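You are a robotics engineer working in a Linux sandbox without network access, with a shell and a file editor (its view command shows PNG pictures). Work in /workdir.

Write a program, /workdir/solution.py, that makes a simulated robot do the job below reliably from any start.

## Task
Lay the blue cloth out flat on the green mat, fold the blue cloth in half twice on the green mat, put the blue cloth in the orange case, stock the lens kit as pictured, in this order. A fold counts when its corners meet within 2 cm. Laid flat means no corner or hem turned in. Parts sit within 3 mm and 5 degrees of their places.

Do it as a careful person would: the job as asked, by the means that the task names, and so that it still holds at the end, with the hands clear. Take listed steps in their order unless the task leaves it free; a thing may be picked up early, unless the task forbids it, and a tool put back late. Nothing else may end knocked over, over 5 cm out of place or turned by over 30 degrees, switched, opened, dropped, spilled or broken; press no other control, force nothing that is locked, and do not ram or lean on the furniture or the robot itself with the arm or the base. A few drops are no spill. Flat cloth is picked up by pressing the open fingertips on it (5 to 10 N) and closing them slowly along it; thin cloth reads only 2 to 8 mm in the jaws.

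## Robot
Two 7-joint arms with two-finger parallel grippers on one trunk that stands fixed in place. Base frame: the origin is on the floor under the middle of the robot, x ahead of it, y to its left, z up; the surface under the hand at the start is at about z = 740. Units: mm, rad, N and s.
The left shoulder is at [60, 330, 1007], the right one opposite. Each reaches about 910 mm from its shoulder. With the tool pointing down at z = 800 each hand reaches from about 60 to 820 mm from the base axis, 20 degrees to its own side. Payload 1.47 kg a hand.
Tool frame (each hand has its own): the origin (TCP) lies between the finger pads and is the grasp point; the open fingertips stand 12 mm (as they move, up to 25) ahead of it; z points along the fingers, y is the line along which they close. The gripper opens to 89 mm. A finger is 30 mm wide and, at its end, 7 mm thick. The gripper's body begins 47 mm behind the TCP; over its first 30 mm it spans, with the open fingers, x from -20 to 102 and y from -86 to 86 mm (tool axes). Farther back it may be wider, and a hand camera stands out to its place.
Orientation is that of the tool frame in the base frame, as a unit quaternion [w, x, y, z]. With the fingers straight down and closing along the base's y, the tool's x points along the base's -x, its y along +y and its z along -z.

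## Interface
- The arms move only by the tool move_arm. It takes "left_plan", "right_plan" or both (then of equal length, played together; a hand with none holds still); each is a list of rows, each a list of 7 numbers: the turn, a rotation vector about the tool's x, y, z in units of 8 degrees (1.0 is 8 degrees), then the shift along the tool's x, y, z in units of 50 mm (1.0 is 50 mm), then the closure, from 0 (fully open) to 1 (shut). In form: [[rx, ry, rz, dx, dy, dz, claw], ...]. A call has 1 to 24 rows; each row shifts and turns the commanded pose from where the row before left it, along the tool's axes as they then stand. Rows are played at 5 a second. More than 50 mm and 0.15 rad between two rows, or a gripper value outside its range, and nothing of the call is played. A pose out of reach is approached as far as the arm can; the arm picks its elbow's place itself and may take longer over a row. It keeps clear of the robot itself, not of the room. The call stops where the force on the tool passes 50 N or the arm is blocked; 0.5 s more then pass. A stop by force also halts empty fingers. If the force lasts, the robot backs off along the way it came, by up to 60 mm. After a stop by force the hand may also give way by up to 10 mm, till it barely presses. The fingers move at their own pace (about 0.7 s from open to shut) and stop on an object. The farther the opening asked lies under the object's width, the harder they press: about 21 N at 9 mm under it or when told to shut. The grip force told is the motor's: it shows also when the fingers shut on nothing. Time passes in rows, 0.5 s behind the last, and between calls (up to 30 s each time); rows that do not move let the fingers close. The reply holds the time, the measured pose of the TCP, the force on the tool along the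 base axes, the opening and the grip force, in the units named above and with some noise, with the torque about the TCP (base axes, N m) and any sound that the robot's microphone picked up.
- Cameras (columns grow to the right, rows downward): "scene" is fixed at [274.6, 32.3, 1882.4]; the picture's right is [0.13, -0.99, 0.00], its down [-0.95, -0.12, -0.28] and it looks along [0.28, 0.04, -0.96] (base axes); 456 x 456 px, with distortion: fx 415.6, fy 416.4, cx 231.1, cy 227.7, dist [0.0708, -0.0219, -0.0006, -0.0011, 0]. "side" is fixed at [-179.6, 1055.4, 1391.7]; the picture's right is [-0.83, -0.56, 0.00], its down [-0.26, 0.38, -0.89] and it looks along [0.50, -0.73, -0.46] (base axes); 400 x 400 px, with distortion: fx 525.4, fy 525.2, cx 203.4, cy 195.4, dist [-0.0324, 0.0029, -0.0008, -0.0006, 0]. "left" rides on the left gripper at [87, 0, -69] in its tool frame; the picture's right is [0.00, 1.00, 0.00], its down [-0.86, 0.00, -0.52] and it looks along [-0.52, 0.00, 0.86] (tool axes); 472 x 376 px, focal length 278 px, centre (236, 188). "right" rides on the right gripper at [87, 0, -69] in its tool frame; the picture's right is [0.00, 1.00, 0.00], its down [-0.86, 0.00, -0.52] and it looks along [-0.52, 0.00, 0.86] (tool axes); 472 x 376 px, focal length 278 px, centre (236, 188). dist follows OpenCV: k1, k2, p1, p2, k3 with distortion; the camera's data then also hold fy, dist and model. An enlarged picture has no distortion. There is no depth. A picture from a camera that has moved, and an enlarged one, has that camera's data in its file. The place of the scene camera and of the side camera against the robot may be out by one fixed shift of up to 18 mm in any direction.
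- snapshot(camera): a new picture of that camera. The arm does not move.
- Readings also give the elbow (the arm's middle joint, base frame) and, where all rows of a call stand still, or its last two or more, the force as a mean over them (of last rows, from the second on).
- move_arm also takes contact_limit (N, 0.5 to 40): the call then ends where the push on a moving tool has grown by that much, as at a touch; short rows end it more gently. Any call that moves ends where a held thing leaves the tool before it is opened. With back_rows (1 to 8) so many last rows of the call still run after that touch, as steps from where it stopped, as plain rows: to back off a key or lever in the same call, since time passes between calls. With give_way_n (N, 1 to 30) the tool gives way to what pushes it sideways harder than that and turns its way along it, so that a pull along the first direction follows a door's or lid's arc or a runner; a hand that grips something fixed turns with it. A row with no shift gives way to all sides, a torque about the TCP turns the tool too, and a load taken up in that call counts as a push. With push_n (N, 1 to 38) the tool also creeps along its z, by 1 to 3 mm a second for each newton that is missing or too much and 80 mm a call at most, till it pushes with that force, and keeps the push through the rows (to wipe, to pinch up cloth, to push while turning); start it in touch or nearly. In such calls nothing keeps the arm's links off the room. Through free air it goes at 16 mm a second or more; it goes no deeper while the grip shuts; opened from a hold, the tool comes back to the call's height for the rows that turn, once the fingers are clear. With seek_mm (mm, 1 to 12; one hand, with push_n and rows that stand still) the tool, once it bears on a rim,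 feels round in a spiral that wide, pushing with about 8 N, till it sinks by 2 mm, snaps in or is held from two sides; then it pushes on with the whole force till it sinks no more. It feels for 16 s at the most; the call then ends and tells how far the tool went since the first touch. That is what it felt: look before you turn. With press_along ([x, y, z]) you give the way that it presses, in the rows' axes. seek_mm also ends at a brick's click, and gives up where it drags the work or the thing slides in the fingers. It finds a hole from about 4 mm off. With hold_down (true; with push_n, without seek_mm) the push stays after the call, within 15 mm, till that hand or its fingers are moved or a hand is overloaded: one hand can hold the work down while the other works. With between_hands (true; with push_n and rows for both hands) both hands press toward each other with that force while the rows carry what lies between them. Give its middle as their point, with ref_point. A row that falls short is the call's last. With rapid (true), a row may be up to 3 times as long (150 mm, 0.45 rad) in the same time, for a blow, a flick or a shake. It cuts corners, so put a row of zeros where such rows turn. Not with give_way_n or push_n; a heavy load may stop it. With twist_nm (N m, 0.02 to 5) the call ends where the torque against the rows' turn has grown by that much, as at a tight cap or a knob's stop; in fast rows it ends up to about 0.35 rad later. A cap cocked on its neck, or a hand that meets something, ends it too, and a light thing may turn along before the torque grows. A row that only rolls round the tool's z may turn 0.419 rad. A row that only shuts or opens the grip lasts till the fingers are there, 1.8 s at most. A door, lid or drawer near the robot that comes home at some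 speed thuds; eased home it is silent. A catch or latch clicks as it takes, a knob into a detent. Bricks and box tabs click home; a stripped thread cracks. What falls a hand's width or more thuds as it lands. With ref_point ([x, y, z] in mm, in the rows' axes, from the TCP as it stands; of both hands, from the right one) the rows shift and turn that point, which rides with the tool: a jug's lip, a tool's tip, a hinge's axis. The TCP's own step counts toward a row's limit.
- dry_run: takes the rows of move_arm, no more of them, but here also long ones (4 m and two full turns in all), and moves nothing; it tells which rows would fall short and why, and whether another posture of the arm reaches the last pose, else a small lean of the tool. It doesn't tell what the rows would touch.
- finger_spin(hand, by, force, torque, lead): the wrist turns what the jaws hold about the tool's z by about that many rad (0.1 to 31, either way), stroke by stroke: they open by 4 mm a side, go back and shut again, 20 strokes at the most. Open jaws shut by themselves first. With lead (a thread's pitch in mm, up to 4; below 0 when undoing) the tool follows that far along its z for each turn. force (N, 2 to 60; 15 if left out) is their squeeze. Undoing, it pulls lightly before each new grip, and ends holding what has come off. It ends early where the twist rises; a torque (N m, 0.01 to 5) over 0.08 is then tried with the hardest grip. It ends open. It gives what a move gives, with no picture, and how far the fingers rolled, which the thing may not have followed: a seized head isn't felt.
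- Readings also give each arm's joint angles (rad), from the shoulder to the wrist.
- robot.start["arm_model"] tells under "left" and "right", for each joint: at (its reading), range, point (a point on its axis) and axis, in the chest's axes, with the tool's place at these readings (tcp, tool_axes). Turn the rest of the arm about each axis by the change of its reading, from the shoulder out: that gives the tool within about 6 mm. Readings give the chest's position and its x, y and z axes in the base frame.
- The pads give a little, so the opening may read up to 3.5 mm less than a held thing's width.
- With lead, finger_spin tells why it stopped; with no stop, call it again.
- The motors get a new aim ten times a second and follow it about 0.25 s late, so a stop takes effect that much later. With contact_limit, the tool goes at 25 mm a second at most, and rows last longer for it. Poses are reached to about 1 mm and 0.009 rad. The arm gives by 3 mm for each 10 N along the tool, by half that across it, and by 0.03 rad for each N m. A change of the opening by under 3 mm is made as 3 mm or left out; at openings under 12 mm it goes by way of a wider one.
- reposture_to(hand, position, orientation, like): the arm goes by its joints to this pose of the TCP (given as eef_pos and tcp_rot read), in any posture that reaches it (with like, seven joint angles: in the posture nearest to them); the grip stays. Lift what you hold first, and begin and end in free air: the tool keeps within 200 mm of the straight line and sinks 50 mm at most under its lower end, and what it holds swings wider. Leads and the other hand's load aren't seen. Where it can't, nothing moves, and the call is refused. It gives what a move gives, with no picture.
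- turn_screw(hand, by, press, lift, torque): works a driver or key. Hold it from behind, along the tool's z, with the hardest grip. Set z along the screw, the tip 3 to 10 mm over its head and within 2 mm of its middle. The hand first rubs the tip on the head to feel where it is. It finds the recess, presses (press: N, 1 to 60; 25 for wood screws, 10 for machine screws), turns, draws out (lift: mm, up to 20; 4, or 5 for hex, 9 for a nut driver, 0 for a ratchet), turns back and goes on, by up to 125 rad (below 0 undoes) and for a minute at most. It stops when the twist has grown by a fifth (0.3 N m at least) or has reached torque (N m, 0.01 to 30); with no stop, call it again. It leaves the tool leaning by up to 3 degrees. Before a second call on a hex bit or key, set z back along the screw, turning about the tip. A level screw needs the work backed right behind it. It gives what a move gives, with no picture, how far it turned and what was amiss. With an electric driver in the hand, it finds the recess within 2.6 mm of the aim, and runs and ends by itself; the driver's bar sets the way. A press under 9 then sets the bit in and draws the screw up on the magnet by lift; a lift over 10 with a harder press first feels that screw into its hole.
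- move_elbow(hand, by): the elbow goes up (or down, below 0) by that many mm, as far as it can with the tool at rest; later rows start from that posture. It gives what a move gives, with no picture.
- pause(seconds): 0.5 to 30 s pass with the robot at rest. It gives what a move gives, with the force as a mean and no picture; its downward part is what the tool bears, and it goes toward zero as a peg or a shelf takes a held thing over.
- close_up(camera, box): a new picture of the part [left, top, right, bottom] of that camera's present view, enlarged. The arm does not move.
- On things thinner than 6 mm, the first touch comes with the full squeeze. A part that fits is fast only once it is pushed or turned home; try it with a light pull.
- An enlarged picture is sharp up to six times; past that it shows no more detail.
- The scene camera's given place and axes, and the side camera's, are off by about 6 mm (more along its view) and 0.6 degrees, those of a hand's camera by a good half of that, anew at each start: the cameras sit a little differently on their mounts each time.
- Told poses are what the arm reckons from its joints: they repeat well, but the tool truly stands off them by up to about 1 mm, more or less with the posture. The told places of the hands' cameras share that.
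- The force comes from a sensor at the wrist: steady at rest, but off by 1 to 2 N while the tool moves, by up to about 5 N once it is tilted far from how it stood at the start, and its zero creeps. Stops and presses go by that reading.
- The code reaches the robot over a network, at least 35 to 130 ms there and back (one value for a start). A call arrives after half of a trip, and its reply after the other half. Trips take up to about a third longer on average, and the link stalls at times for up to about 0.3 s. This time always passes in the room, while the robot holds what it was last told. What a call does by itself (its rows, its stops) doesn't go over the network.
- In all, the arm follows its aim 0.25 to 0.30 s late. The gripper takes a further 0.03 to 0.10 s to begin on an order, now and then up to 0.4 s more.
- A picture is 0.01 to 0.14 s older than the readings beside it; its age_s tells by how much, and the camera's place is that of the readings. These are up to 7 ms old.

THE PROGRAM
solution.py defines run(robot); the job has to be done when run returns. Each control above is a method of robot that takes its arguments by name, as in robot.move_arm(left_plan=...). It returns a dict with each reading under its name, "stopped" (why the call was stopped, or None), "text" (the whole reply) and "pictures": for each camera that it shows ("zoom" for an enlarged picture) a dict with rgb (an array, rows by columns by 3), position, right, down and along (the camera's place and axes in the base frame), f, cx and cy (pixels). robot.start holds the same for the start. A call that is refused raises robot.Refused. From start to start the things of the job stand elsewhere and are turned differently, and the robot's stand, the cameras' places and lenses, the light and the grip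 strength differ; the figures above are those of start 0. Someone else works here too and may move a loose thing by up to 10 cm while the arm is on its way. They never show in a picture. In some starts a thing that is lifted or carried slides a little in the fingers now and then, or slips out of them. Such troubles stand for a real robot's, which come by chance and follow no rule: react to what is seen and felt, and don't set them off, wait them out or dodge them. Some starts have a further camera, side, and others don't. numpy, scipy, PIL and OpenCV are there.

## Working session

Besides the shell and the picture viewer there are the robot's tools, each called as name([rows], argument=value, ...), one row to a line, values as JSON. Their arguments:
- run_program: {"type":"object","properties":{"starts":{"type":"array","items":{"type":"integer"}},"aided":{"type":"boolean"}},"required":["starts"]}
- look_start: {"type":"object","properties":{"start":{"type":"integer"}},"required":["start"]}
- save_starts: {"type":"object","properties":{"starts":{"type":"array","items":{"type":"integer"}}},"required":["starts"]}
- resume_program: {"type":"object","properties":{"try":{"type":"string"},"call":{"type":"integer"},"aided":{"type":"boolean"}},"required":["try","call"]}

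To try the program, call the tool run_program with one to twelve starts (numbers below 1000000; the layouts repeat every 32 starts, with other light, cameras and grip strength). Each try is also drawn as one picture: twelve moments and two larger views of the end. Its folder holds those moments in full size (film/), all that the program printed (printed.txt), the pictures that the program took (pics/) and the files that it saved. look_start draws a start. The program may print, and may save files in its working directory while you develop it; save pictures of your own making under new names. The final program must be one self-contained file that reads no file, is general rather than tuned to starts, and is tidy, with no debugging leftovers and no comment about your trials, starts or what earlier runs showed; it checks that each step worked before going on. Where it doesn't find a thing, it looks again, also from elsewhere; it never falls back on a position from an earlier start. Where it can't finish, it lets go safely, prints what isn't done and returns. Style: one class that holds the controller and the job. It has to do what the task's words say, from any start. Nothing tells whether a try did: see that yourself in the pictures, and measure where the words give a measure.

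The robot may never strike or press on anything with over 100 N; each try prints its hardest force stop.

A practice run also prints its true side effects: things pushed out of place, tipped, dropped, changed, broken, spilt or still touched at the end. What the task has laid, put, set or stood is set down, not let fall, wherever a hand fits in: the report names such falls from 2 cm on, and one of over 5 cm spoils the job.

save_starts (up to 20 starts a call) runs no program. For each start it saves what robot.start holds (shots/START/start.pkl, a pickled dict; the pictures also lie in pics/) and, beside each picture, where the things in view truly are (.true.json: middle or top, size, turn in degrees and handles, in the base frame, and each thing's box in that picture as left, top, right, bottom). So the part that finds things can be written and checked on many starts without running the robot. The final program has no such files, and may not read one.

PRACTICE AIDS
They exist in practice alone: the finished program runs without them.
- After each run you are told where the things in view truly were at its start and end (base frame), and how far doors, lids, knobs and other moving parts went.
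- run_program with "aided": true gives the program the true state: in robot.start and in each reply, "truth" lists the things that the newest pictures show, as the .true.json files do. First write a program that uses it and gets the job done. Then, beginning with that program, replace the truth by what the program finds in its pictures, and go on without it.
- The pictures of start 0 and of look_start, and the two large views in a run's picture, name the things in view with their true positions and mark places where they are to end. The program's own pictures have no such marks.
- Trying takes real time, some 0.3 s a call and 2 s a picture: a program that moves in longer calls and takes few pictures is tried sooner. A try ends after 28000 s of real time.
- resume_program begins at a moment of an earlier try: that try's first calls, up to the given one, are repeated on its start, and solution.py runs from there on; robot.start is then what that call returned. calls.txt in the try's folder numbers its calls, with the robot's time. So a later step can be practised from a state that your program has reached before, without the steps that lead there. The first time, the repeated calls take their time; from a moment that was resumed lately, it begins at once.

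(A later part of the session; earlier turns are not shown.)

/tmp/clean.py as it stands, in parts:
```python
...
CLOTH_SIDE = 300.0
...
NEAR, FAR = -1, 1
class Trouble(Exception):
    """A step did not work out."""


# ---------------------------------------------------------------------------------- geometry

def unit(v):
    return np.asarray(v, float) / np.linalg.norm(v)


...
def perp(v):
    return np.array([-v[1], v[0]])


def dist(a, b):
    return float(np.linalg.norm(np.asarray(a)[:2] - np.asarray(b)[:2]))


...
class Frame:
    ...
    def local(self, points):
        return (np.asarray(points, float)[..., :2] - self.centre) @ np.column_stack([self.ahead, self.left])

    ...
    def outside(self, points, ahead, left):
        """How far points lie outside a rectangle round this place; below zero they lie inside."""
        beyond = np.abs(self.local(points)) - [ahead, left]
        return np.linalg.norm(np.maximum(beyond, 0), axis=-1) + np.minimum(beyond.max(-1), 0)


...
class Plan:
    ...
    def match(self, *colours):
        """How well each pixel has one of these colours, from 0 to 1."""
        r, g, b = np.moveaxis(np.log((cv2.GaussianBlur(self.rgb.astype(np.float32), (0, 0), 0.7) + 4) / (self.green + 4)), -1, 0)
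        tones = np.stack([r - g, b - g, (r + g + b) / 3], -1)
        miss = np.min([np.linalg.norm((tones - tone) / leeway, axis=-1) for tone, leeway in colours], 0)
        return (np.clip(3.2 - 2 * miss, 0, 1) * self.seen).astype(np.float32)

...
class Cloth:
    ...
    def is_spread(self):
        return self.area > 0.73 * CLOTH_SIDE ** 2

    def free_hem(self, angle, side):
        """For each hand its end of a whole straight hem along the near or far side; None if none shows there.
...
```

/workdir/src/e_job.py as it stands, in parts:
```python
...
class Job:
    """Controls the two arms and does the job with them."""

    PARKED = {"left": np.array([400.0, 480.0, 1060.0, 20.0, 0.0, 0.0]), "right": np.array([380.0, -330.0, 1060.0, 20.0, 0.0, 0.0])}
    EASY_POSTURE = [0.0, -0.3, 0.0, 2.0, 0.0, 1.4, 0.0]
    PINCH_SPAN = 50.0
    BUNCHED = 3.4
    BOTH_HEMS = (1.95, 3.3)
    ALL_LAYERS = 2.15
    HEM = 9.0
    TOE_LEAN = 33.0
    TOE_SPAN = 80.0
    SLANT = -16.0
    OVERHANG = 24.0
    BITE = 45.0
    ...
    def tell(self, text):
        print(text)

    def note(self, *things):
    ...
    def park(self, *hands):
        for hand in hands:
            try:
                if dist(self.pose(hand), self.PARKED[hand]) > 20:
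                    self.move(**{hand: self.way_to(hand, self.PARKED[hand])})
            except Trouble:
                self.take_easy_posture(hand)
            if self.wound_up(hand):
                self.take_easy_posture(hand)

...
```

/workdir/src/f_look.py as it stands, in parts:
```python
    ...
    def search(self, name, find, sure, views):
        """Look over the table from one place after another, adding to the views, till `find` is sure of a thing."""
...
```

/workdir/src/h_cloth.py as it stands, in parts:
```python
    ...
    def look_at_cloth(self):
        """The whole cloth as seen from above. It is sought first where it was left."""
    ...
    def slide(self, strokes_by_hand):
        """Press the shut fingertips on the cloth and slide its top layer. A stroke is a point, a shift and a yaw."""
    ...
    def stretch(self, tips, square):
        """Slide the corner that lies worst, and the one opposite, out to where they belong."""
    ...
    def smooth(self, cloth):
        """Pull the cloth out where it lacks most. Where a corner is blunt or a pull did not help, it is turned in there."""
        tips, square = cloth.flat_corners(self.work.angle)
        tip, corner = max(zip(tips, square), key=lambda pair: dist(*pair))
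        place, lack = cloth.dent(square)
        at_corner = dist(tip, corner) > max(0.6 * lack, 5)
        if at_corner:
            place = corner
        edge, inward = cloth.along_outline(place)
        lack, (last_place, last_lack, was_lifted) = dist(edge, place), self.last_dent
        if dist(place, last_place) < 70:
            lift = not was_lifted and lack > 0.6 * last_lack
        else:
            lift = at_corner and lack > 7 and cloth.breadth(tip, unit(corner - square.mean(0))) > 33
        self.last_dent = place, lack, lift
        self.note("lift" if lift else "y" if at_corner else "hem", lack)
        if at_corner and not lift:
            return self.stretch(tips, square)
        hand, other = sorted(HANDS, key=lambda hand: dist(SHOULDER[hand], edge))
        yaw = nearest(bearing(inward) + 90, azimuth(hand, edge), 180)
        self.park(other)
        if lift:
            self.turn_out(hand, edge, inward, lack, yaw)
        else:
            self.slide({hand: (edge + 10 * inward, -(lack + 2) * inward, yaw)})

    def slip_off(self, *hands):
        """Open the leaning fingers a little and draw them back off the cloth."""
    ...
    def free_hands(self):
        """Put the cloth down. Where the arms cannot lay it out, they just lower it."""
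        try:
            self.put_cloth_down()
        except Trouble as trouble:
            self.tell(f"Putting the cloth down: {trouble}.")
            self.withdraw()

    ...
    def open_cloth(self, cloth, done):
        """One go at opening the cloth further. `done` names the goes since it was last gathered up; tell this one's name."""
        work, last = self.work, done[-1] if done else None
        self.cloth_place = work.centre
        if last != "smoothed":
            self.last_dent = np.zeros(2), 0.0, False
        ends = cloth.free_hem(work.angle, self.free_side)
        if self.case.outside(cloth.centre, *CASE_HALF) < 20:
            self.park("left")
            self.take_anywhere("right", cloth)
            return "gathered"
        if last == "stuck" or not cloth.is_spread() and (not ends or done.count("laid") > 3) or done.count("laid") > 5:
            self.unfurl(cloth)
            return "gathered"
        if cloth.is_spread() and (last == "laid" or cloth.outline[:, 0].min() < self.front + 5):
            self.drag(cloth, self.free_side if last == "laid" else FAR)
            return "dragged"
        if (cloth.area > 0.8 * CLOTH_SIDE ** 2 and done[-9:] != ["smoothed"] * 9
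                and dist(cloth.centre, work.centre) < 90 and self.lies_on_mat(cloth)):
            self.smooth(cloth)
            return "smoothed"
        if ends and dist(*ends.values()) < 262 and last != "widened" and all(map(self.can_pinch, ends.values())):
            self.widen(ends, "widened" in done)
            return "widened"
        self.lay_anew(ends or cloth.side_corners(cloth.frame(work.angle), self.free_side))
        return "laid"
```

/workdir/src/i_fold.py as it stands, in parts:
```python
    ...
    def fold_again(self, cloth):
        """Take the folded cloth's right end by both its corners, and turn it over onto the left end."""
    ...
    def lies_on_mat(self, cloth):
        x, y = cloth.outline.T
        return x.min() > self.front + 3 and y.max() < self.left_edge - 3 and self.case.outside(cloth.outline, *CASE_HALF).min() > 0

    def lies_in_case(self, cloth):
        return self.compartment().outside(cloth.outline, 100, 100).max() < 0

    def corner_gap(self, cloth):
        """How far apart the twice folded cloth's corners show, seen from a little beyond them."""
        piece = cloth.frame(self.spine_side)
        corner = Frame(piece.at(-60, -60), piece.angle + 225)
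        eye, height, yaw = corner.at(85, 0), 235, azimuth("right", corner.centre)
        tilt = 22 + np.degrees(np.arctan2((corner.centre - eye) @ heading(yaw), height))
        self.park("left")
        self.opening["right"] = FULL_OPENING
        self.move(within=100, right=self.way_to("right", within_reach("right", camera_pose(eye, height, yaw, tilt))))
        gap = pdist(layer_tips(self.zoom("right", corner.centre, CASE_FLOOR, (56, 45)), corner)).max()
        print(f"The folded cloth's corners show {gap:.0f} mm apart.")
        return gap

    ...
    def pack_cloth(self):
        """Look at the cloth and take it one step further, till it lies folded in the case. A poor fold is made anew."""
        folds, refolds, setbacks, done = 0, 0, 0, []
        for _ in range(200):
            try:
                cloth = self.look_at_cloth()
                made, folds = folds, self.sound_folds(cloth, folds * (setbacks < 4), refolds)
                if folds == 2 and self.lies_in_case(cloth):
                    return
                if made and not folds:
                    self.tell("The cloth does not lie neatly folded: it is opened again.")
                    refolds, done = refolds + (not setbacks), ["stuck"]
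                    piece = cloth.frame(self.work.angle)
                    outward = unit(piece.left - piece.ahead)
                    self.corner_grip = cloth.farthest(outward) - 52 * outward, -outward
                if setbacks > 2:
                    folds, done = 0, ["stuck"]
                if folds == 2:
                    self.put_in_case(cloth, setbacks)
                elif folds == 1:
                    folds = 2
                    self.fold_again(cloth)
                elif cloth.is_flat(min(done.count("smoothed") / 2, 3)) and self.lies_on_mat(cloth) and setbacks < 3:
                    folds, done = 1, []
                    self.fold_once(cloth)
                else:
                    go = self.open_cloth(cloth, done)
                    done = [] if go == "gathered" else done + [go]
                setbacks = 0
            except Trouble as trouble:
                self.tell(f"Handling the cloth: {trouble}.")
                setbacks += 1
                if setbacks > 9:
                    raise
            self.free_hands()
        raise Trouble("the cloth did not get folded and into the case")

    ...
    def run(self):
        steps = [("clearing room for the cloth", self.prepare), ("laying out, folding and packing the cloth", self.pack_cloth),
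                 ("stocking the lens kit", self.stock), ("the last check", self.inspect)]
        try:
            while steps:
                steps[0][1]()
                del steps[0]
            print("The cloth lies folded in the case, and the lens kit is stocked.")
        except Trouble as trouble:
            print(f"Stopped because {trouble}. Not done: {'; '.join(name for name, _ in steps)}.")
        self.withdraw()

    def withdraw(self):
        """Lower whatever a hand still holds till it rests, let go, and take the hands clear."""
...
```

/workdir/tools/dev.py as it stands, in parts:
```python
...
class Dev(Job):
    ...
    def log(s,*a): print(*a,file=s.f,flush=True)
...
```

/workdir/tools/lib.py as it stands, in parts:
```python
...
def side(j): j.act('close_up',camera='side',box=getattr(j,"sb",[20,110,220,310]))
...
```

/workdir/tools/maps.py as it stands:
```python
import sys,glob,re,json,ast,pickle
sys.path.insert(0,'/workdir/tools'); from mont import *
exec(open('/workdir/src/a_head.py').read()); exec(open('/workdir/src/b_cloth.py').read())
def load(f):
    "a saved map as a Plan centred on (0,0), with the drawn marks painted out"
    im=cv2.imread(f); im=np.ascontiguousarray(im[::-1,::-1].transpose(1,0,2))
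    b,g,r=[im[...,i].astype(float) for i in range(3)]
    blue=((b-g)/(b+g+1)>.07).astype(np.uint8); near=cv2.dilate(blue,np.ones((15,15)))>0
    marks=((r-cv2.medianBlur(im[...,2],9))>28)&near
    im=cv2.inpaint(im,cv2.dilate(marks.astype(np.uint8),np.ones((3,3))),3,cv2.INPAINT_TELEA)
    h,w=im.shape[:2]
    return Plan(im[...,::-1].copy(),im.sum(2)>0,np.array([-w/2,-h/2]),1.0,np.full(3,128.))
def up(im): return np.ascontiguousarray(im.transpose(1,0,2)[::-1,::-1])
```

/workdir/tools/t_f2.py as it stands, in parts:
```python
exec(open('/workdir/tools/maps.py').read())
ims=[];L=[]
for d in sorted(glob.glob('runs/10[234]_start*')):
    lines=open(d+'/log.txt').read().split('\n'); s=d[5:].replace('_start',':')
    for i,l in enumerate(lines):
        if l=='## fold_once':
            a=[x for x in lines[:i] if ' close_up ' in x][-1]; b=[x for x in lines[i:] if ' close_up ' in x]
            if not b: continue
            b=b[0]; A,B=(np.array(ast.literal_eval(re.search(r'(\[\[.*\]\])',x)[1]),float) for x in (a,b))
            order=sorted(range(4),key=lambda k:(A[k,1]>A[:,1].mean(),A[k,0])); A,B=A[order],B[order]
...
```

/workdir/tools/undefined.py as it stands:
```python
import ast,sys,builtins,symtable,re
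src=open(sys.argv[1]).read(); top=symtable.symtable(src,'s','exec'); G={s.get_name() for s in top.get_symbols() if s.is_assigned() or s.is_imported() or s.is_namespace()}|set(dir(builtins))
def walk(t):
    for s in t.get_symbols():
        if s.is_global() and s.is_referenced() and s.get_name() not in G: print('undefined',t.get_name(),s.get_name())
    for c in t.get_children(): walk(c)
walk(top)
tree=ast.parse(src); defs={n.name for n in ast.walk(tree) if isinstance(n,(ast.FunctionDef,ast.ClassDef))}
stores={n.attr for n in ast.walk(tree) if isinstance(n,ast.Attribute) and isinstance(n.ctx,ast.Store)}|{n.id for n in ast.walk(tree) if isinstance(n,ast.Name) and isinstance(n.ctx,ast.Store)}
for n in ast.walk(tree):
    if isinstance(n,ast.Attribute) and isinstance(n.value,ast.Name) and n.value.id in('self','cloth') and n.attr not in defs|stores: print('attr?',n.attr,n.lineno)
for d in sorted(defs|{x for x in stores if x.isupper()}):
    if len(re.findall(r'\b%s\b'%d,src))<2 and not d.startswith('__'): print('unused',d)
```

```bash
cd /workdir; cat > tools/t_f3.py <<'E'
exec(open('/workdir/tools/maps.py').read())
for d in sorted(glob.glob('runs/10[234]_start*')):
    lines=open(d+'/log.txt').read().split('\n'); s=d[5:].replace('_start',':')
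    for i,l in enumerate(lines):
        if l=='## fold_once':
            a=[x for x in lines[:i] if ' close_up ' in x][-1]; b=[x for x in lines[i:] if ' close_up ' in x]
            if not b: continue
            b=b[0]; A,B=(np.array(ast.literal_eval(re.search(r'(\[\[.*\]\])',x)[1]),float) for x in (a,b))
            order=sorted(range(4),key=lambda k:(A[k,1]>A[:,1].mean(),A[k,0])); A,B=A[order],B[order]
            u=np.array([np.cos(np.radians(-16)),np.sin(np.radians(-16))]); v=perp(u)
            P=[x for x in lines[i:i+14] if re.match(r'\d+ t\d+ pinch<fold_once',x)]
            if not P: continue
            x=P[-1]; g=re.findall(r'([LR])(\[[^\]]*\]) F(\[[^\]]*\]) w([\d.]+)',x)
            o=[]
            for h,p,F,w in g:
                p=np.array(ast.literal_eval(p),float); n,f=(A[2],A[3]) if h=='L' else (A[0],A[1]); e=unit((f-n)[:2]); off=(p[:2]-(n+f)[:2]/2)@e
                o.append('%s off%3d z%2d tilt%3d F%-12s w%s'%(h,off,p[2],p[4],F.replace(' ',''),w))
            print('%-7s'%s,len(P),'|'.join(o),'along L%4d R%4d'%((B[3]-B[2])[:2]@u,(B[1]-B[0])[:2]@u),'side L%4d R%4d'%((B[3]-B[2])[:2]@v,(B[1]-B[0])[:2]@v))
E
python3 tools/t_f3.py; head -30 runs/104_start110/calls.txt; grep -n -A22 '## fold_once' runs/104_start110/log.txt | head -30 | cut -c1-260
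```

```text
102:71  1 L off  6 z 1 tilt  0 F[-2,0,9]     w2.0|R off  1 z 1 tilt  0 F[0,0,6]      w2.0 along L  -2 R  -1 side L  -2 R   0
102:71  1 L off  0 z 1 tilt  0 F[-3,0,8]     w2.0|R off  0 z 1 tilt  0 F[-1,0,6]     w2.0 along L  -2 R   0 side L   6 R  -1
102:71  1 L off  3 z 2 tilt  0 F[-1,1,8]     w6.7|R off  0 z 1 tilt  0 F[0,0,6]      w2.0 along L  32 R  -4 side L   9 R   7
102:72  1 L off -1 z 1 tilt  0 F[-2,-1,7]    w2.0|R off  2 z 1 tilt  0 F[-2,0,8]     w2.0 along L  -3 R  16 side L  -6 R -10
102:72  1 L off  0 z 0 tilt  0 F[-2,0,5]     w2.0|R off  0 z 1 tilt  0 F[-1,0,8]     w2.0 along L  -4 R   0 side L  -5 R  -6
102:72  1 L off  0 z 1 tilt  0 F[-3,0,7]     w2.0|R off  2 z 1 tilt  0 F[-1,0,7]     w2.0 along L  -4 R   0 side L  -2 R  -2
102:74  1 L off  4 z 1 tilt  0 F[2,-1,7]     w2.0|R off  1 z 1 tilt  0 F[0,0,8]      w2.0 along L  -6 R  -1 side L -14 R -10
102:74  1 L off  1 z 1 tilt  0 F[0,0,7]      w2.0|R off  0 z 0 tilt  0 F[-1,0,7]     w2.0 along L  -1 R  -2 side L   4 R   2
102:92  1 L off  0 z 1 tilt  0 F[-2,0,8]     w2.0|R off -2 z 1 tilt 15 F[0,-1,8]     w2.8 along L   1 R  -3 side L   3 R  -6
102:92  1 L off  0 z 1 tilt  0 F[0,0,8]      w2.0|R off  0 z 1 tilt 10 F[-2,-1,8]    w2.0 along L   0 R  -1 side L   0 R  -3
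103:68  1 L off 10 z 1 tilt  0 F[0,0,6]      w2.0|R off  9 z 2 tilt  0 F[1,0,7]      w2.0 along L   9 R  35 side L -20 R -14
103:68  1 L off  5 z 2 tilt  0 F[-1,0,7]     w6.4|R off  7 z 1 tilt  0 F[-2,0,7]     w2.0 along L   7 R   5 side L   1 R   5
103:69  1 L off  0 z 1 tilt  0 F[-1,-1,7]    w1.9|R off  0 z 1 tilt  0 F[-4,-1,9]    w1.9 along L  -2 R   4 side L  -4 R  -3
103:70  1 L off  0 z 1 tilt  0 F[-2,0,8]     w2.0|R off  1 z 1 tilt  0 F[-1,-1,7]    w2.0 along L  -2 R   0 side L   1 R   5
103:80  1 L off  0 z 1 tilt  0 F[-1,0,6]     w2.1|R off  0 z 1 tilt  0 F[-1,0,8]     w2.1 along L  -5 R  -3 side L   0 R  -2
103:80  1 L off  0 z 1 tilt  0 F[-2,0,7]     w2.1|R off -2 z 1 tilt  0 F[0,0,7]      w2.1 along L  -3 R   0 side L  -3 R -13
103:87  1 L off  1 z 1 tilt  0 F[-1,0,8]     w2.0|R off -2 z 1 tilt  0 F[0,0,6]      w4.0 along L   2 R  -4 side L  -1 R  -9
103:88  1 L off  0 z 1 tilt  0 F[-3,-1,8]    w1.9|R off -2 z-1 tilt  0 F[0,0,7]      w1.9 along L   0 R  -1 side L   0 R  -5
103:89  1 L off  5 z 1 tilt  0 F[-2,-1,7]    w2.2|R off  5 z 1 tilt  0 F[-1,-1,7]    w1.9 along L  -5 R   6 side L   2 R   0
103:90  1 L off -1 z-1 tilt  0 F[-1,0,7]     w2.0|R off  1 z 1 tilt  0 F[0,1,7]      w2.0 along L  -4 R   4 side L  -6 R  -7
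103:91  1 L off  1 z 1 tilt  0 F[-2,0,8]     w2.0|R off  5 z 0 tilt  0 F[-1,0,7]     w2.0 along L  -3 R   2 side L  -5 R  -1
103:93  1 L off  1 z 1 tilt  0 F[-1,0,6]     w2.0|R off  1 z 1 tilt  0 F[0,0,7]      w2.0 along L  -6 R   2 side L   0 R  -3
103:94  1 L off  1 z 1 tilt  0 F[-2,0,9]     w1.9|R off  0 z 1 tilt  0 F[-1,0,6]     w1.9 along L -15 R -16 side L   7 R   7
103:96  1 L off  0 z 1 tilt  0 F[-2,-1,7]    w2.1|R off 11 z 1 tilt  0 F[-1,1,7]     w2.1 along L  -4 R  16 side L  -4 R   5
104:101 1 L off  4 z 1 tilt  0 F[-1,0,6]     w2.0|R off -3 z 1 tilt  0 F[0,0,8]      w2.0 along L   0 R  -5 side L   0 R  -8
104:102 1 L off  1 z 1 tilt  0 F[-2,1,6]     w1.9|R off -1 z 1 tilt  0 F[-1,0,7]     w8.3 along L   0 R -29 side L   4 R   1
104:103 1 L off  1 z 1 tilt  0 F[-2,0,7]     w1.9|R off -1 z 2 tilt  0 F[0,0,7]      w1.9 along L   0 R   0 side L  -5 R  -6
104:104 1 L off  3 z 1 tilt  0 F[-2,0,6]     w2.0|R off -4 z 1 tilt  0 F[0,0,6]      w9.7 along L  -1 R  -8 side L  -1 R  -2
104:105 1 L off  3 z 1 tilt  0 F[-2,0,8]     w2.0|R off  0 z 1 tilt  0 F[-1,0,7]     w3.6 along L  -1 R   1 side L  -1 R   0
104:105 1 L off  0 z 1 tilt  0 F[0,-1,6]     w2.0|R off  3 z 1 tilt  0 F[0,1,7]      w2.0 along L  -1 R   7 side L  -4 R   0
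104:108 1 L off  8 z 1 tilt  1 F[2,0,6]      w2.0|R off  0 z 1 tilt  0 F[-1,0,7]     w2.0 along L  35 R  -3 side L  12 R  11
104:108 1 L off  3 z 1 tilt  0 F[-1,1,8]     w2.0|R off  0 z 1 tilt  0 F[0,1,6]      w2.0 along L  24 R   0 side L -16 R   2
104:109 1 L off  2 z 1 tilt  0 F[-3,0,7]     w2.0|R off  0 z 1 tilt  0 F[-2,0,8]     w2.0 along L  -3 R   4 side L  -1 R  -7
104:110 1 L off  0 z 1 tilt  0 F[-2,0,7]     w2.1|R off -2 z 1 tilt  0 F[-3,-1,7]    w7.1 along L  -1 R -31 side L   8 R   2
104:110 1 L off  3 z 1 tilt  0 F[-2,0,7]     w2.1|R off -8 z 1 tilt  0 F[-3,-1,7]    w6.1 along L   2 R -37 side L   5 R  -2
104:111 1 L off -5 z 1 tilt  0 F[0,-1,7]     w2.1|R off -1 z 0 tilt  0 F[0,0,7]      w2.1 along L  -9 R   0 side L  11 R   0
1 3.5 s reposture_to
2 7.6 s reposture_to
3 10.2 s move_arm
4 11.3 s pause
5 11.4 s snapshot
6 14.3 s move_arm
7 16.8 s move_arm
8 17.8 s pause
9 17.9 s snapshot
10 20.5 s move_arm
11 22.7 s move_arm
12 23.8 s pause
13 23.9 s snapshot
14 26.1 s move_arm
15 28.5 s move_arm
16 29.6 s pause
17 29.7 s snapshot
18 32.3 s move_arm
19 33.4 s pause
20 33.4 s snapshot
21 52.9 s move_arm
22 54.0 s pause
23 54.1 s snapshot
24 58.3 s move_arm
25 59.3 s pause
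26 59.4 s snapshot
27 60.7 s pause
28 60.8 s close_up
29 62.2 s move_arm
30 64.2 s move_arm
265:## fold_once
266-243 t578 move<fold_once<pack_cloth L[592, 133, 150, 88, 0, 0] F[0, 0, 0] w88.8 q[0.5, 0.4, -0.1, 0.1, 1.8] R[581, -124, 148, 88, 0, 1] F[-1, -1, 0] w88.4 q[0.3, 0.4, 0.1, -0.0, -1.1] 
267-245 snapshot [[725, -150, 744], [430, -133, 753], [445, 154, 747], [735, 146, 741]] 1.0 753.0
268-247 snapshot [[725, -150, 744], [430, -133, 753], [445, 154, 747], [735, 146, 741]] 1.0 753.0
269-248 t582 move<touch_down<pinch L[589, 132, 20, 88, 0, 0] F[0, 0, 1] w49.6 q[0.5, 0.6, -0.1, 0.1, 1.8] R[574, -120, 19, 88, 0, 0] F[0, -1, 0] w50.4 q[0.3, 0.5, 0.1, -0.1, -1.1] 
270-249 t584 feel<touch_down<pinch L[590, 132, -1, 88, 0, 0] F[0, 0, 2] w49.6 q[0.5, 0.6, -0.1, 0.1, 1.8] stopped in row 4 (left hand): the force on the tool changed by as much as was asked; the commanded p
271-250 t586 feel<touch_down<pinch R[575, -120, -1, 88, 0, 0] F[0, -1, 1] w50.4 q[0.3, 0.6, 0.1, -0.1, -1.1] stopped in row 4 (right hand): the force on the tool changed by as much as was asked; the commanded 
272-251 t595 pinch<fold_once<pack_cloth L[590, 131, 1, 88, 0, 0] F[-2, 0, 7] w2.1 q[0.5, 0.6, -0.1, 0.1, 1.8] R[576, -118, 1, 88, 0, 0] F[-3, -1, 7] w7.1 q[0.3, 0.6, 0.1, -0.1, -1.1] 
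273-252 t597 move<pinch<fold_once L[590, 132, 21, 88, 0, 0] F[0, 0, 0] w2.1 q[0.5, 0.6, -0.1, 0.1, 1.8] R[575, -120, 21, 88, 0, 0] F[0, -1, 0] w2.1 q[0.3, 0.5, 0.1, -0.1, -1.1] 
274-253 t599 move<fold_once<pack_cloth L[590, 132, 151, 88, 0, 0] F[0, 0, 0] w2.1 q[0.5, 0.4, -0.1, 0.1, 1.9] R[575, -120, 151, 88, 0, 0] F[-1, -1, 0] w2.1 q[0.3, 0.3, 0.1, -0.1, -1.1] 
275-254 t603 move<carry<fold_once L[334, 216, 75, 90, 0, 0] F[0, 0, 0] w2.1 q[0.5, -0.4, -0.1, -0.1, 2.0] R[334, -37, 75, 90, 0, 0] F[0, -1, 0] w2.1 q[0.5, -0.0, 0.4, 0.0, -0.8] 
276-255 t608 move<carry<fold_once L[541, 173, 18, 74, 0, 32] F[0, 0, 0] w2.1 q[0.4, 0.9, -0.1, 0.1, 1.5] R[472, -67, 19, 74, 0, 31] F[0, 0, 0] w2.1 q[0.2, 0.7, 0.2, 0.2, -1.0] 
277-256 t609 set_jaws<slip_off<fold_once L[541, 173, 18, 74, 0, 32] F[0, 0, 0] w23.9 q[0.4, 0.9, -0.1, 0.1, 1.5] R[472, -67, 19, 74, 0, 31] F[0, 0, 0] w23.9 q[0.2, 0.7, 0.2, 0.2, -1.0] 
278-257 t610 move<slip_off<fold_once L[564, 166, 57, 74, 0, 32] F[0, 0, 0] w23.9 q[0.4, 0.9, -0.1, 0.1, 1.5] R[494, -74, 57, 74, 0, 31] F[0, 0, -1] w23.9 q[0.2, 0.7, 0.2, 0.2, -1.0] 
279-258 t611 move<put_cloth_down<free_hands L[564, 166, 129, 74, 0, 32] F[0, 0, 0] w23.9 q[0.4, 0.9, -0.1, 0.1, 1.5] R[494, -74, 130, 74, 0, 32] F[0, 0, -1] w23.9 q[0.2, 0.6, 0.2, 0.2, -0.9] 
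280-259 t614 move<park<hand_for R[380, -330, 295, 20, 0, 0] F[-1, -1, 0] w88.8 q[-0.1, -0.5, 0.1, 0.0, -0.4] 
281-260 t618 move<look_down<look_at_cloth L[377, 91, 460, 0, 19, 0] F[0, 0, 1] w88.8 q[0.8, -0.4, -0.0, -0.2, 0.8] 
282-262 close_up [[325, -42, 736], [355, -53, 754], [427, 225, 747], [428, 234, 747]] 0.52 758.0
283-## LOOK open 0.52 gaps [9, 36, 286, 287, 294, 296] sides [165.0, 303.0] gap 19 area 0.50 top 18.0
284-## corners [[-86, -145, -4], [-54, -146, 14], [-65, 140, 7], [-67, 149, 7]] Frame(centre=array([448.7,  71.7]), angle=-16.812966196414138) case [-495.  -276.2]
285-## TELL The cloth does not lie neatly folded: it is opened again.
286-## draw_out
287-## note doubt -1
--
438:## fold_once
439-405 t988 move<fold_once<pack_cloth L[619, 82, 150, 74, 0, 0] F[0, 0, 0] w88.8 q[1.0, 0.7, -0.9, 0.5, 1.4] R[548, -164, 151, 74, 0, 0] F[0, -1, -1] w88.8 q[-0.1, 0.2, 0.4, -0.1, -0.9] 
440-407 snapshot [[678, -223, 747], [408, -133, 758], [478, 140, 741], [757, 57, 741]] 0.98 758.0
441-409 snapshot [[678, -223, 747], [408, -133, 758], [478, 140, 741], [757, 57, 741]] 0.98 758.0
442-410 t992 move<touch_down<pinch L[616, 80, 20, 74, 0, 0] F[0, 0, 0] w49.6 q[1.0, 0.9, -0.8, 0.7, 1.3] R[540, -160, 20, 74, 0, 0] F[0, -1, 0] w49.6 q[-0.1, 0.4, 0.4, -0.3, -0.8] 
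443-411 t994 feel<touch_down<pinch L[615, 80, -1, 74, 0, 0] F[0, 0, 0] w49.6 q[1.0, 0.9, -0.7, 0.7, 1.3] stopped in row 4 (left hand): the force on the tool changed by as much as was asked; the commanded p
```

```bash
cd /workdir; cp -r src src_105; python3 - <<'E'
import re
def sub(f,a,b):
    s=open(f).read(); assert s.count(a)==1,(f,a,s.count(a)); open(f,'w').write(s.replace(a,b))
h='src/h_cloth.py'; i='src/i_fold.py'
sub(h,'''        """Pull the cloth out where it lacks most. Where a corner is blunt or a pull did not help, it is turned in there."""
''','''        """Pull the cloth out where it lacks most. Where a corner is blunt or a pull did not help, it is turned in there.

        Tell whether that could be tried: a deep tuck comes out only when the cloth is hung from its other side.
        """
''')
sub(h,'''        if at_corner and not lift:
            return self.stretch(tips, square)
''','''        if lift and lack > 26:
            self.free_side = NEAR if self.work.local(place)[0] > 0 else FAR
            return False
        if at_corner and not lift:
            self.stretch(tips, square)
            return True
''')
sub(h,'''            self.slide({hand: (edge + 10 * inward, -(lack + 2) * inward, yaw)})
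''','''            self.slide({hand: (edge + 10 * inward, -(lack + 2) * inward, yaw)})
        return True
''')
sub(h,'''        ends = cloth.free_hem(work.angle, self.free_side)
        if self.case.outside(cloth.centre''','''        if self.case.outside(cloth.centre''')
sub(h,'''        if last == "stuck" or not cloth.is_spread() and (not ends or done.count("laid") > 3) or done.count("laid") > 5:
''','''        hopeless = not cloth.is_spread() and (done.count("laid") > 3 or not cloth.free_hem(work.angle, self.free_side))
        if hopeless or last == "stuck" or done.count("laid") > 5:
''')
sub(h,'''                and dist(cloth.centre, work.centre) < 90 and self.lies_on_mat(cloth)):
            self.smooth(cloth)
            return "smoothed"
''','''                and dist(cloth.centre, work.centre) < 90 and self.lies_on_mat(cloth) and self.smooth(cloth)):
            return "smoothed"
        ends = cloth.free_hem(work.angle, self.free_side)
''')
sub(i,'''        for _ in range(200):
            try:
                cloth = self.look_at_cloth()
''','''        while folds or self.state["time"] < self.PATIENCE:
            try:
                cloth = self.look_at_cloth()
''')
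sub(i,'''                if folds == 2 and self.lies_in_case(cloth):
                    return
''','''                if folds == 2 and self.lies_in_case(cloth):
                    return self.tell("The cloth lies folded in the case.")
''')
sub(i,'''                    folds = 2
                    self.fold_again(cloth)
''','''                    self.tell("The cloth lies folded once.")
                    folds = 2
                    self.fold_again(cloth)
''')
sub(i,'''                    folds, done = 1, []
''','''                    self.tell("The cloth lies flat.")
                    folds, done = 1, []
''')
sub(i,'''                    go = self.open_cloth(cloth, done)
''','''                    go = self.open_cloth(cloth, done)
                    self.tell(f"The cloth covered {cloth.area / CLOTH_SIDE ** 2:.0%} of its square and was {go}.")
''')
sub(i,'''            except Trouble as trouble:
                self.tell(f"Handling the cloth''','''            except SETBACKS as trouble:
                self.tell(f"Handling the cloth''')
sub(i,'''        raise Trouble("the cloth did not get folded and into the case")''','''        raise Trouble("the cloth did not get folded and into the case in time")''')
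sub(i,'''        except Trouble as trouble:
            print(f"Stopped because''','''        except SETBACKS as trouble:
            self.tell(f"Stopped because''')
sub(i,'''            print("The cloth lies folded in the case, and the lens kit is stocked.")''','''            self.tell("The cloth lies folded in the case, and the lens kit is stocked.")''')
sub(i,'''        print(f"The folded cloth's corners show''','''        self.tell(f"The folded cloth's corners show''')
sub('src/g_parts.py','''            except Trouble as trouble:
                self.tell(f"{step}''','''            except SETBACKS as trouble:
                self.tell(f"{step}''')
sub('src/g_parts.py','''                except Trouble:
                    self.withdraw()''','''                except SETBACKS:
                    self.withdraw()''')
sub('src/a_head.py','''    """A step did not work out."""
''','''    """A step did not work out."""


# A picture that holds nothing to measure makes the numerics fail; that is a setback like any other.
SETBACKS = (Trouble, ValueError, IndexError, cv2.error)
''')
sub('src/e_job.py','''        print(text)
''','''        print(f"{self.state['time']:5.0f} s  {text}")
''')
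sub('src/e_job.py','''    PINCH_SPAN = 50.0
''','''    PATIENCE = 2000.0
    PINCH_SPAN = 50.0
''')
E
cat tools/clean.py; ls runs/104_start110/pics | head
```

```text
"""Build the final solution.py from src."""
import glob,re,sys
text=''.join(open(f).read() for f in sorted(glob.glob('/workdir/src/[a-y]_*.py')))
text=text.replace('''    def tell(self, text):
        print(text)

    def note(self, *things):
        pass

''','')
text=re.sub(r'\n *self\.note\(.*','',text).replace('self.tell(','print(')
text=re.sub(r'\n(    # -{20,} )',r'\n\n\1',text).replace('\n\n\n    # ---','\n\n    # ---')
text=text.rstrip('\n')+'\n\n\ndef run(robot):\n    Job(robot).run()\n'
compile(text,'solution.py','exec'); open(sys.argv[1] if len(sys.argv)>1 else '/workdir/solution.py','w').write(text)
000_left.json
000_left.png
000_right.json
000_right.png
000_scene.json
000_scene.png
000_side.json
000_side.png
006_left.json
006_left.png
```

```bash
cd /workdir; python3 - <<'E'
s=open('tools/clean.py').read()
s=s.replace("""'''    def tell(self, text):
        print(text)

    def note(""","""'''    def note(""").replace(".replace('self.tell(','print(')","")
open('tools/clean.py','w').write(s)
E
python3 tools/clean.py && python3 tools/undefined.py solution.py; grep -n "note\|def tell" -A1 solution.py | head; grep -n "def smooth" -A32 solution.py; grep -n "def open_cloth" -A32 solution.py; wc solution.py
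```

```text
783:    def tell(self, text):
784-        print(f"{self.state['time']:5.0f} s  {text}")
1517:    def smooth(self, cloth):
1518-        """Pull the cloth out where it lacks most. Where a corner is blunt or a pull did not help, it is turned in there.
1519-
1520-        Tell whether that could be tried: a deep tuck comes out only when the cloth is hung from its other side.
1521-        """
1522-        tips, square = cloth.flat_corners(self.work.angle)
1523-        tip, corner = max(zip(tips, square), key=lambda pair: dist(*pair))
1524-        place, lack = cloth.dent(square)
1525-        at_corner = dist(tip, corner) > max(0.6 * lack, 5)
1526-        if at_corner:
1527-            place = corner
1528-        edge, inward = cloth.along_outline(place)
1529-        lack, (last_place, last_lack, was_lifted) = dist(edge, place), self.last_dent
1530-        if dist(place, last_place) < 70:
1531-            lift = not was_lifted and lack > 0.6 * last_lack
1532-        else:
1533-            lift = at_corner and lack > 7 and cloth.breadth(tip, unit(corner - square.mean(0))) > 33
1534-        self.last_dent = place, lack, lift
1535-        if lift and lack > 26:
1536-            self.free_side = NEAR if self.work.local(place)[0] > 0 else FAR
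1537-            return False
1538-        if at_corner and not lift:
1539-            self.stretch(tips, square)
1540-            return True
1541-        hand, other = sorted(HANDS, key=lambda hand: dist(SHOULDER[hand], edge))
1542-        yaw = nearest(bearing(inward) + 90, azimuth(hand, edge), 180)
1543-        self.park(other)
1544-        if lift:
1545-            self.turn_out(hand, edge, inward, lack, yaw)
1546-        else:
1547-            self.slide({hand: (edge + 10 * inward, -(lack + 2) * inward, yaw)})
1548-        return True
1549-
1662:    def open_cloth(self, cloth, done):
1663-        """One go at opening the cloth further. `done` names the goes since it was last gathered up; tell this one's name."""
1664-        work, last = self.work, done[-1] if done else None
1665-        self.cloth_place = work.centre
1666-        if last != "smoothed":
1667-            self.last_dent = np.zeros(2), 0.0, False
1668-        if self.case.outside(cloth.centre, *CASE_HALF) < 20:
1669-            self.park("left")
1670-            self.take_anywhere("right", cloth)
1671-            return "gathered"
1672-        hopeless = not cloth.is_spread() and (done.count("laid") > 3 or not cloth.free_hem(work.angle, self.free_side))
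1673-        if hopeless or last == "stuck" or done.count("laid") > 5:
1674-            self.unfurl(cloth)
1675-            return "gathered"
1676-        if cloth.is_spread() and (last == "laid" or cloth.outline[:, 0].min() < self.front + 5):
1677-            self.drag(cloth, self.free_side if last == "laid" else FAR)
1678-            return "dragged"
1679-        if (cloth.area > 0.8 * CLOTH_SIDE ** 2 and done[-9:] != ["smoothed"] * 9
1680-                and dist(cloth.centre, work.centre) < 90 and self.lies_on_mat(cloth) and self.smooth(cloth)):
1681-            return "smoothed"
1682-        ends = cloth.free_hem(work.angle, self.free_side)
1683-        if ends and dist(*ends.values()) < 262 and last != "widened" and all(map(self.can_pinch, ends.values())):
1684-            self.widen(ends, "widened" in done)
1685-            return "widened"
1686-        self.lay_anew(ends or cloth.side_corners(cloth.frame(work.angle), self.free_side))
1687-        return "laid"
1688-
1689-    # ------------------------------------------------------------------------------ folding
1690-
1691-    def toe_pose(self, ahead, side, height):
1692-        """The pose at the brink for the open right hand, leaning toward the table, with its lower fingertip at that place."""
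1693-        forward, up = self.TOE_SPAN / 2 * heading(self.TOE_LEAN)
1694-        return rolled_pose(self.brink.at(ahead + forward, side), height + up, 0, self.TOE_LEAN, -90)
  1951  12045 103780 solution.py
```

run_program(starts=[208,209,210,211,212,213,214,215,216,217,218,219])

```text
start 208: the program ran to its end; ended at 712 s after 367 calls; force stops 0; side effects: none; picture: runs/106_start208/film.png
truly, at the start (base frame, mm): blue cloth middle [537.0, 112.0, 763.0], its own corners [[501.0, 178.0, 744.0], [521.0, 83.0, 741.0], [555.0, 9.0, 741.0], [568.0, 148.0, 741.0]], 19% lying open; green mat top [625.0, -45.0, 740.0], turned 90.0 degrees; orange case top [602.0, -233.0, 744.0], turned 75.0 degrees; lens kit case middle [592.0, -270.0, 754.0], turned -105.0 degrees; lens fluid bottle middle [421.0, -45.0, 778.0], turned 14.0 degrees; swab tube middle [332.0, -345.0, 781.0], turned -49.0 degrees; tissue pot middle [420.0, -290.0, 763.0], turned -5.0 degrees; pen torch middle [402.0, -439.0, 772.0], turned 120.0 degrees; pocket microscope middle [475.0, -54.0, 764.0], turned 115.0 degrees; leaflet middle [839.0, -250.0, 873.0], turned -90.0 degrees
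truly, at the end (base frame, mm): blue cloth middle [604.0, -230.0, 749.0], its own corners [[563.0, -139.0, 745.0], [560.0, -148.0, 750.0], [559.0, -148.0, 749.0], [564.0, -140.0, 746.0]], 25% lying open; green mat top [625.0, -45.0, 740.0], turned 90.0 degrees; orange case top [602.0, -233.0, 744.0], turned 75.0 degrees; lens kit case middle [592.0, -270.0, 754.0], turned -105.0 degrees; lens fluid bottle middle [638.0, -384.0, 782.0], turned -40.0 degrees; swab tube middle [599.0, -375.0, 785.0], turned -60.0 degrees; tissue pot middle [559.0, -363.0, 767.0], turned -26.0 degrees; pen torch middle [521.0, -353.0, 776.0], turned 124.0 degrees; pocket microscope middle [492.0, -346.0, 768.0], turned 86.0 degrees; burnt lens middle [685.0, 590.0, 755.0], turned 90.0 degrees; lens coaster middle [685.0, 590.0, 743.0], turned -90.0 degrees
   57 s  Making room: stopped in row 5 (right hand): the held thing left the tool; the commanded pose is now the measured one.
  240 s  The cloth covered 18% of its square and was gathered.
  262 s  The cloth covered 58% of its square and was widened.
  302 s  The cloth covered 58% of its square and was laid.
  325 s  The cloth covered 78% of its square and was dragged.
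  349 s  The cloth covered 88% of its square and was smoothed.
  372 s  The cloth covered 83% of its square and was smoothed.
  380 s  The cloth lies flat.
  419 s  The cloth lies folded once.
  480 s  The folded cloth's corners show 13 mm apart.
  524 s  The folded cloth's corners show 11 mm apart.
  524 s  The cloth lies folded in the case.
  710 s  The cloth lies folded in the case, and the lens kit is stocked.

start 209: the program ran to its end; ended at 976 s after 481 calls; force stops 0; side effects: none; picture: runs/106_start209/film.png
truly, at the start (base frame, mm): blue cloth middle [697.0, 307.0, 760.0], its own corners [[662.0, 397.0, 744.0], [650.0, 317.0, 741.0], [675.0, 204.0, 741.0], [769.0, 321.0, 741.0]], 23% lying open; green mat top [675.0, 105.0, 740.0], turned 90.0 degrees; orange case top [656.0, -212.0, 744.0], turned -78.0 degrees; lens kit case middle [647.0, -175.0, 754.0], turned 102.0 degrees; lens fluid bottle middle [479.0, -114.0, 778.0], turned -83.0 degrees; swab tube middle [482.0, -46.0, 781.0], turned -85.0 degrees; tissue pot middle [376.0, 76.0, 763.0], turned -4.0 degrees; pen torch middle [469.0, -182.0, 772.0], turned -113.0 degrees; pocket microscope middle [411.0, -105.0, 764.0], turned -176.0 degrees
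truly, at the end (base frame, mm): blue cloth middle [646.0, -207.0, 747.0], its own corners [[569.0, -152.0, 752.0], [561.0, -151.0, 745.0], [567.0, -148.0, 745.0], [566.0, -156.0, 752.0]], 26% lying open; green mat top [675.0, 105.0, 740.0], turned 90.0 degrees; orange case top [656.0, -212.0, 744.0], turned -78.0 degrees; lens kit case middle [647.0, -174.0, 754.0], turned 102.0 degrees; lens fluid bottle middle [554.0, -96.0, 782.0], turned -123.0 degrees; swab tube middle [592.0, -85.0, 785.0], turned -26.0 degrees; tissue pot middle [634.0, -77.0, 767.0], turned -44.0 degrees; pen torch middle [672.0, -68.0, 776.0], turned -112.0 degrees; pocket microscope middle [702.0, -63.0, 768.0], turned 164.0 degrees
  124 s  Making room: stopped in row 3 (right hand): the held thing left the tool; the commanded pose is now the measured one.
  316 s  The cloth covered 21% of its square and was gathered.
  340 s  The cloth covered 49% of its square and was widened.
  381 s  The cloth covered 51% of its square and was laid.
  404 s  The cloth covered 77% of its square and was dragged.
  446 s  The cloth covered 89% of its square and was laid.
  476 s  The cloth covered 79% of its square and was dragged.
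  499 s  The cloth covered 94% of its square and was smoothed.
  522 s  The cloth covered 94% of its square and was dragged.
  558 s  The cloth covered 95% of its square and was smoothed.
  575 s  The cloth covered 88% of its square and was smoothed.
  596 s  The cloth covered 93% of its square and was smoothed.
  624 s  The cloth covered 95% of its square and was smoothed.
  642 s  The cloth covered 90% of its square and was smoothed.
  650 s  The cloth lies flat.
  694 s  The cloth lies folded once.
  755 s  The folded cloth's corners show 11 mm apart.
  775 s  Handling the cloth: the fingers did not get all the layers.
  795 s  The folded cloth's corners show 10 mm apart.
  840 s  The folded cloth's corners show 10 mm apart.
  840 s  The cloth lies folded in the case.
  973 s  The cloth lies folded in the case, and the lens kit is stocked.

start 210: the program ran to its end; ended at 2319 s after 1003 calls; force stops 0; side effects: none; picture: runs/106_start210/film.png
truly, at the start (base frame, mm): blue cloth middle [661.0, 251.0, 758.0], its own corners [[642.0, 357.0, 741.0], [608.0, 265.0, 741.0], [600.0, 114.0, 741.0], [706.0, 221.0, 741.0]], 28% lying open; green mat top [675.0, 55.0, 740.0], turned 90.0 degrees; orange case top [654.0, -191.0, 744.0], turned 83.0 degrees; lens kit case middle [650.0, -229.0, 754.0], turned -97.0 degrees; lens fluid bottle middle [462.0, 41.0, 778.0], turned 131.0 degrees; swab tube middle [451.0, -264.0, 781.0], turned -85.0 degrees; tissue pot middle [476.0, -160.0, 763.0], turned 125.0 degrees; pen torch middle [399.0, -249.0, 772.0], turned -12.0 degrees; pocket microscope middle [488.0, -347.0, 764.0], turned 83.0 degrees; leaflet middle [894.0, -58.0, 873.0], turned -89.0 degrees
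truly, at the end (base frame, mm): blue cloth middle [657.0, -189.0, 749.0], its own corners [[595.0, -114.0, 745.0], [605.0, -116.0, 747.0], [591.0, -118.0, 752.0], [585.0, -122.0, 753.0]], 25% lying open; green mat top [675.0, 55.0, 740.0], turned 90.0 degrees; orange case top [654.0, -191.0, 744.0], turned 83.0 degrees; lens kit case middle [650.0, -229.0, 754.0], turned -97.0 degrees; lens fluid bottle middle [711.0, -335.0, 782.0], turned 81.0 degrees; swab tube middle [674.0, -330.0, 785.0], turned -101.0 degrees; tissue pot middle [630.0, -326.0, 767.0], turned 97.0 degrees; pen torch middle [594.0, -322.0, 776.0], turned -32.0 degrees; pocket microscope middle [563.0, -319.0, 768.0], turned 79.0 degrees
 gathered.
  616 s  The cloth covered 25% of its square and was gathered.
  727 s  The cloth covered 32% of its square and was gathered.
  763 s  The cloth covered 57% of its square and was laid.
  784 s  The cloth covered 65% of its square and was widened.
  821 s  The cloth covered 69% of its square and was laid.
  859 s  The cloth covered 71% of its square and was laid.
  886 s  The cloth covered 75% of its square and was dragged.
  910 s  The cloth covered 79% of its square and was widened.
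  932 s  The cloth covered 83% of its square and was smoothed.
  953 s  The cloth covered 81% of its square and was smoothed.
  961 s  The cloth lies flat.
 1006 s  The cloth lies folded once.
 1064 s  The folded cloth's corners show 28 mm apart.
 1064 s  The cloth does not lie neatly folded: it is opened again.
 1178 s  The cloth covered 24% of its square and was gathered.
 1214 s  The cloth covered 80% of its square and was laid.
 1236 s  The cloth covered 85% of its square and was dragged.
 1260 s  The cloth covered 95% of its square and was smoothed.
 1279 s  The cloth covered 95% of its square and was smoothed.
 1284 s  The cloth lies flat.
 1323 s  The cloth lies folded once.
 1370 s  The cloth does not lie neatly folded: it is opened again.
 1469 s  The cloth covered 26% of its square and was gathered.
 1508 s  The cloth covered 72% of its square and was laid.
 1535 s  The cloth covered 83% of its square and was dragged.
 1556 s  The cloth covered 95% of its square and was smoothed.
 1564 s  The cloth lies flat.
 1604 s  The cloth does not lie neatly folded: it is opened again.
 1663 s  The cloth covered 50% of its square and was gathered.
 1776 s  The cloth covered 42% of its square and was gathered.
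 1881 s  The cloth covered 42% of its square and was gathered.
 1918 s  The cloth covered 77% of its square and was laid.
 1941 s  The cloth covered 83% of its square and was dragged.
 1975 s  The cloth covered 94% of its square and was smoothed.
 1992 s  The cloth covered 89% of its square and was smoothed.
 2001 s  The cloth lies flat.
 2044 s  The cloth lies folded once.
 2071 s  Handling the cloth: stopped in row 2 (left hand): the held thing left the tool; the commanded pose is now the measured one.
 2084 s  The cloth lies folded once.
 2144 s  The folded cloth's corners show 13 mm apart.
 2185 s  The folded cloth's corners show 12 mm apart.
 2185 s  The cloth lies folded in the case.
 2316 s  The cloth lies folded in the case, and the lens kit is stocked.

start 211: the program ran to its end; ended at 2086 s after 817 calls; force stops 0; side effects: none; picture: runs/106_start211/film.png
truly, at the start (base frame, mm): blue cloth middle [717.0, 255.0, 762.0], its own corners [[688.0, 358.0, 743.0], [669.0, 279.0, 741.0], [681.0, 133.0, 741.0], [782.0, 262.0, 741.0]], 23% lying open; green mat top [725.0, 105.0, 740.0], turned 90.0 degrees; orange case top [623.0, -103.0, 744.0], turned 85.0 degrees; lens kit case middle [620.0, -141.0, 754.0], turned -95.0 degrees; lens fluid bottle middle [458.0, -169.0, 778.0], turned 43.0 degrees; swab tube middle [595.0, 173.0, 781.0], turned 38.0 degrees; tissue pot middle [460.0, -313.0, 763.0], turned -25.0 degrees; pen torch middle [540.0, 156.0, 772.0], turned 111.0 degrees; pocket microscope middle [520.0, -330.0, 764.0], turned -117.0 degrees
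truly, at the end (base frame, mm): blue cloth middle [675.0, 212.0, 747.0], its own corners [[567.0, 378.0, 749.0], [585.0, 108.0, 741.0], [688.0, 55.0, 741.0], [733.0, 274.0, 770.0]], 61% lying open; green mat top [725.0, 105.0, 740.0], turned 90.0 degrees; orange case top [623.0, -103.0, 744.0], turned 85.0 degrees; lens kit case middle [620.0, -141.0, 754.0], turned -95.0 degrees; lens fluid bottle middle [458.0, -169.0, 778.0], turned 43.0 degrees; swab tube middle [591.0, -340.0, 781.0], turned -7.0 degrees; tissue pot middle [460.0, -313.0, 763.0], turned -25.0 degrees; pen torch middle [450.0, -240.0, 772.0], turned 78.0 degrees; pocket microscope middle [520.0, -330.0, 764.0], turned -117.0 degrees
 of its square and was dragged.
  427 s  The cloth covered 92% of its square and was smoothed.
  430 s  Handling the cloth: the hem is out of the right hand's reach.
  465 s  The cloth covered 79% of its square and was laid.
  489 s  The cloth covered 84% of its square and was dragged.
  520 s  The cloth covered 95% of its square and was smoothed.
  523 s  Handling the cloth: the hem is out of the right hand's reach.
  538 s  The cloth covered 81% of its square and was widened.
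  546 s  Handling the cloth: the hem is out of the right hand's reach.
  549 s  Handling the cloth: the hem is out of the right hand's reach.
  551 s  Handling the cloth: the hem is out of the right hand's reach.
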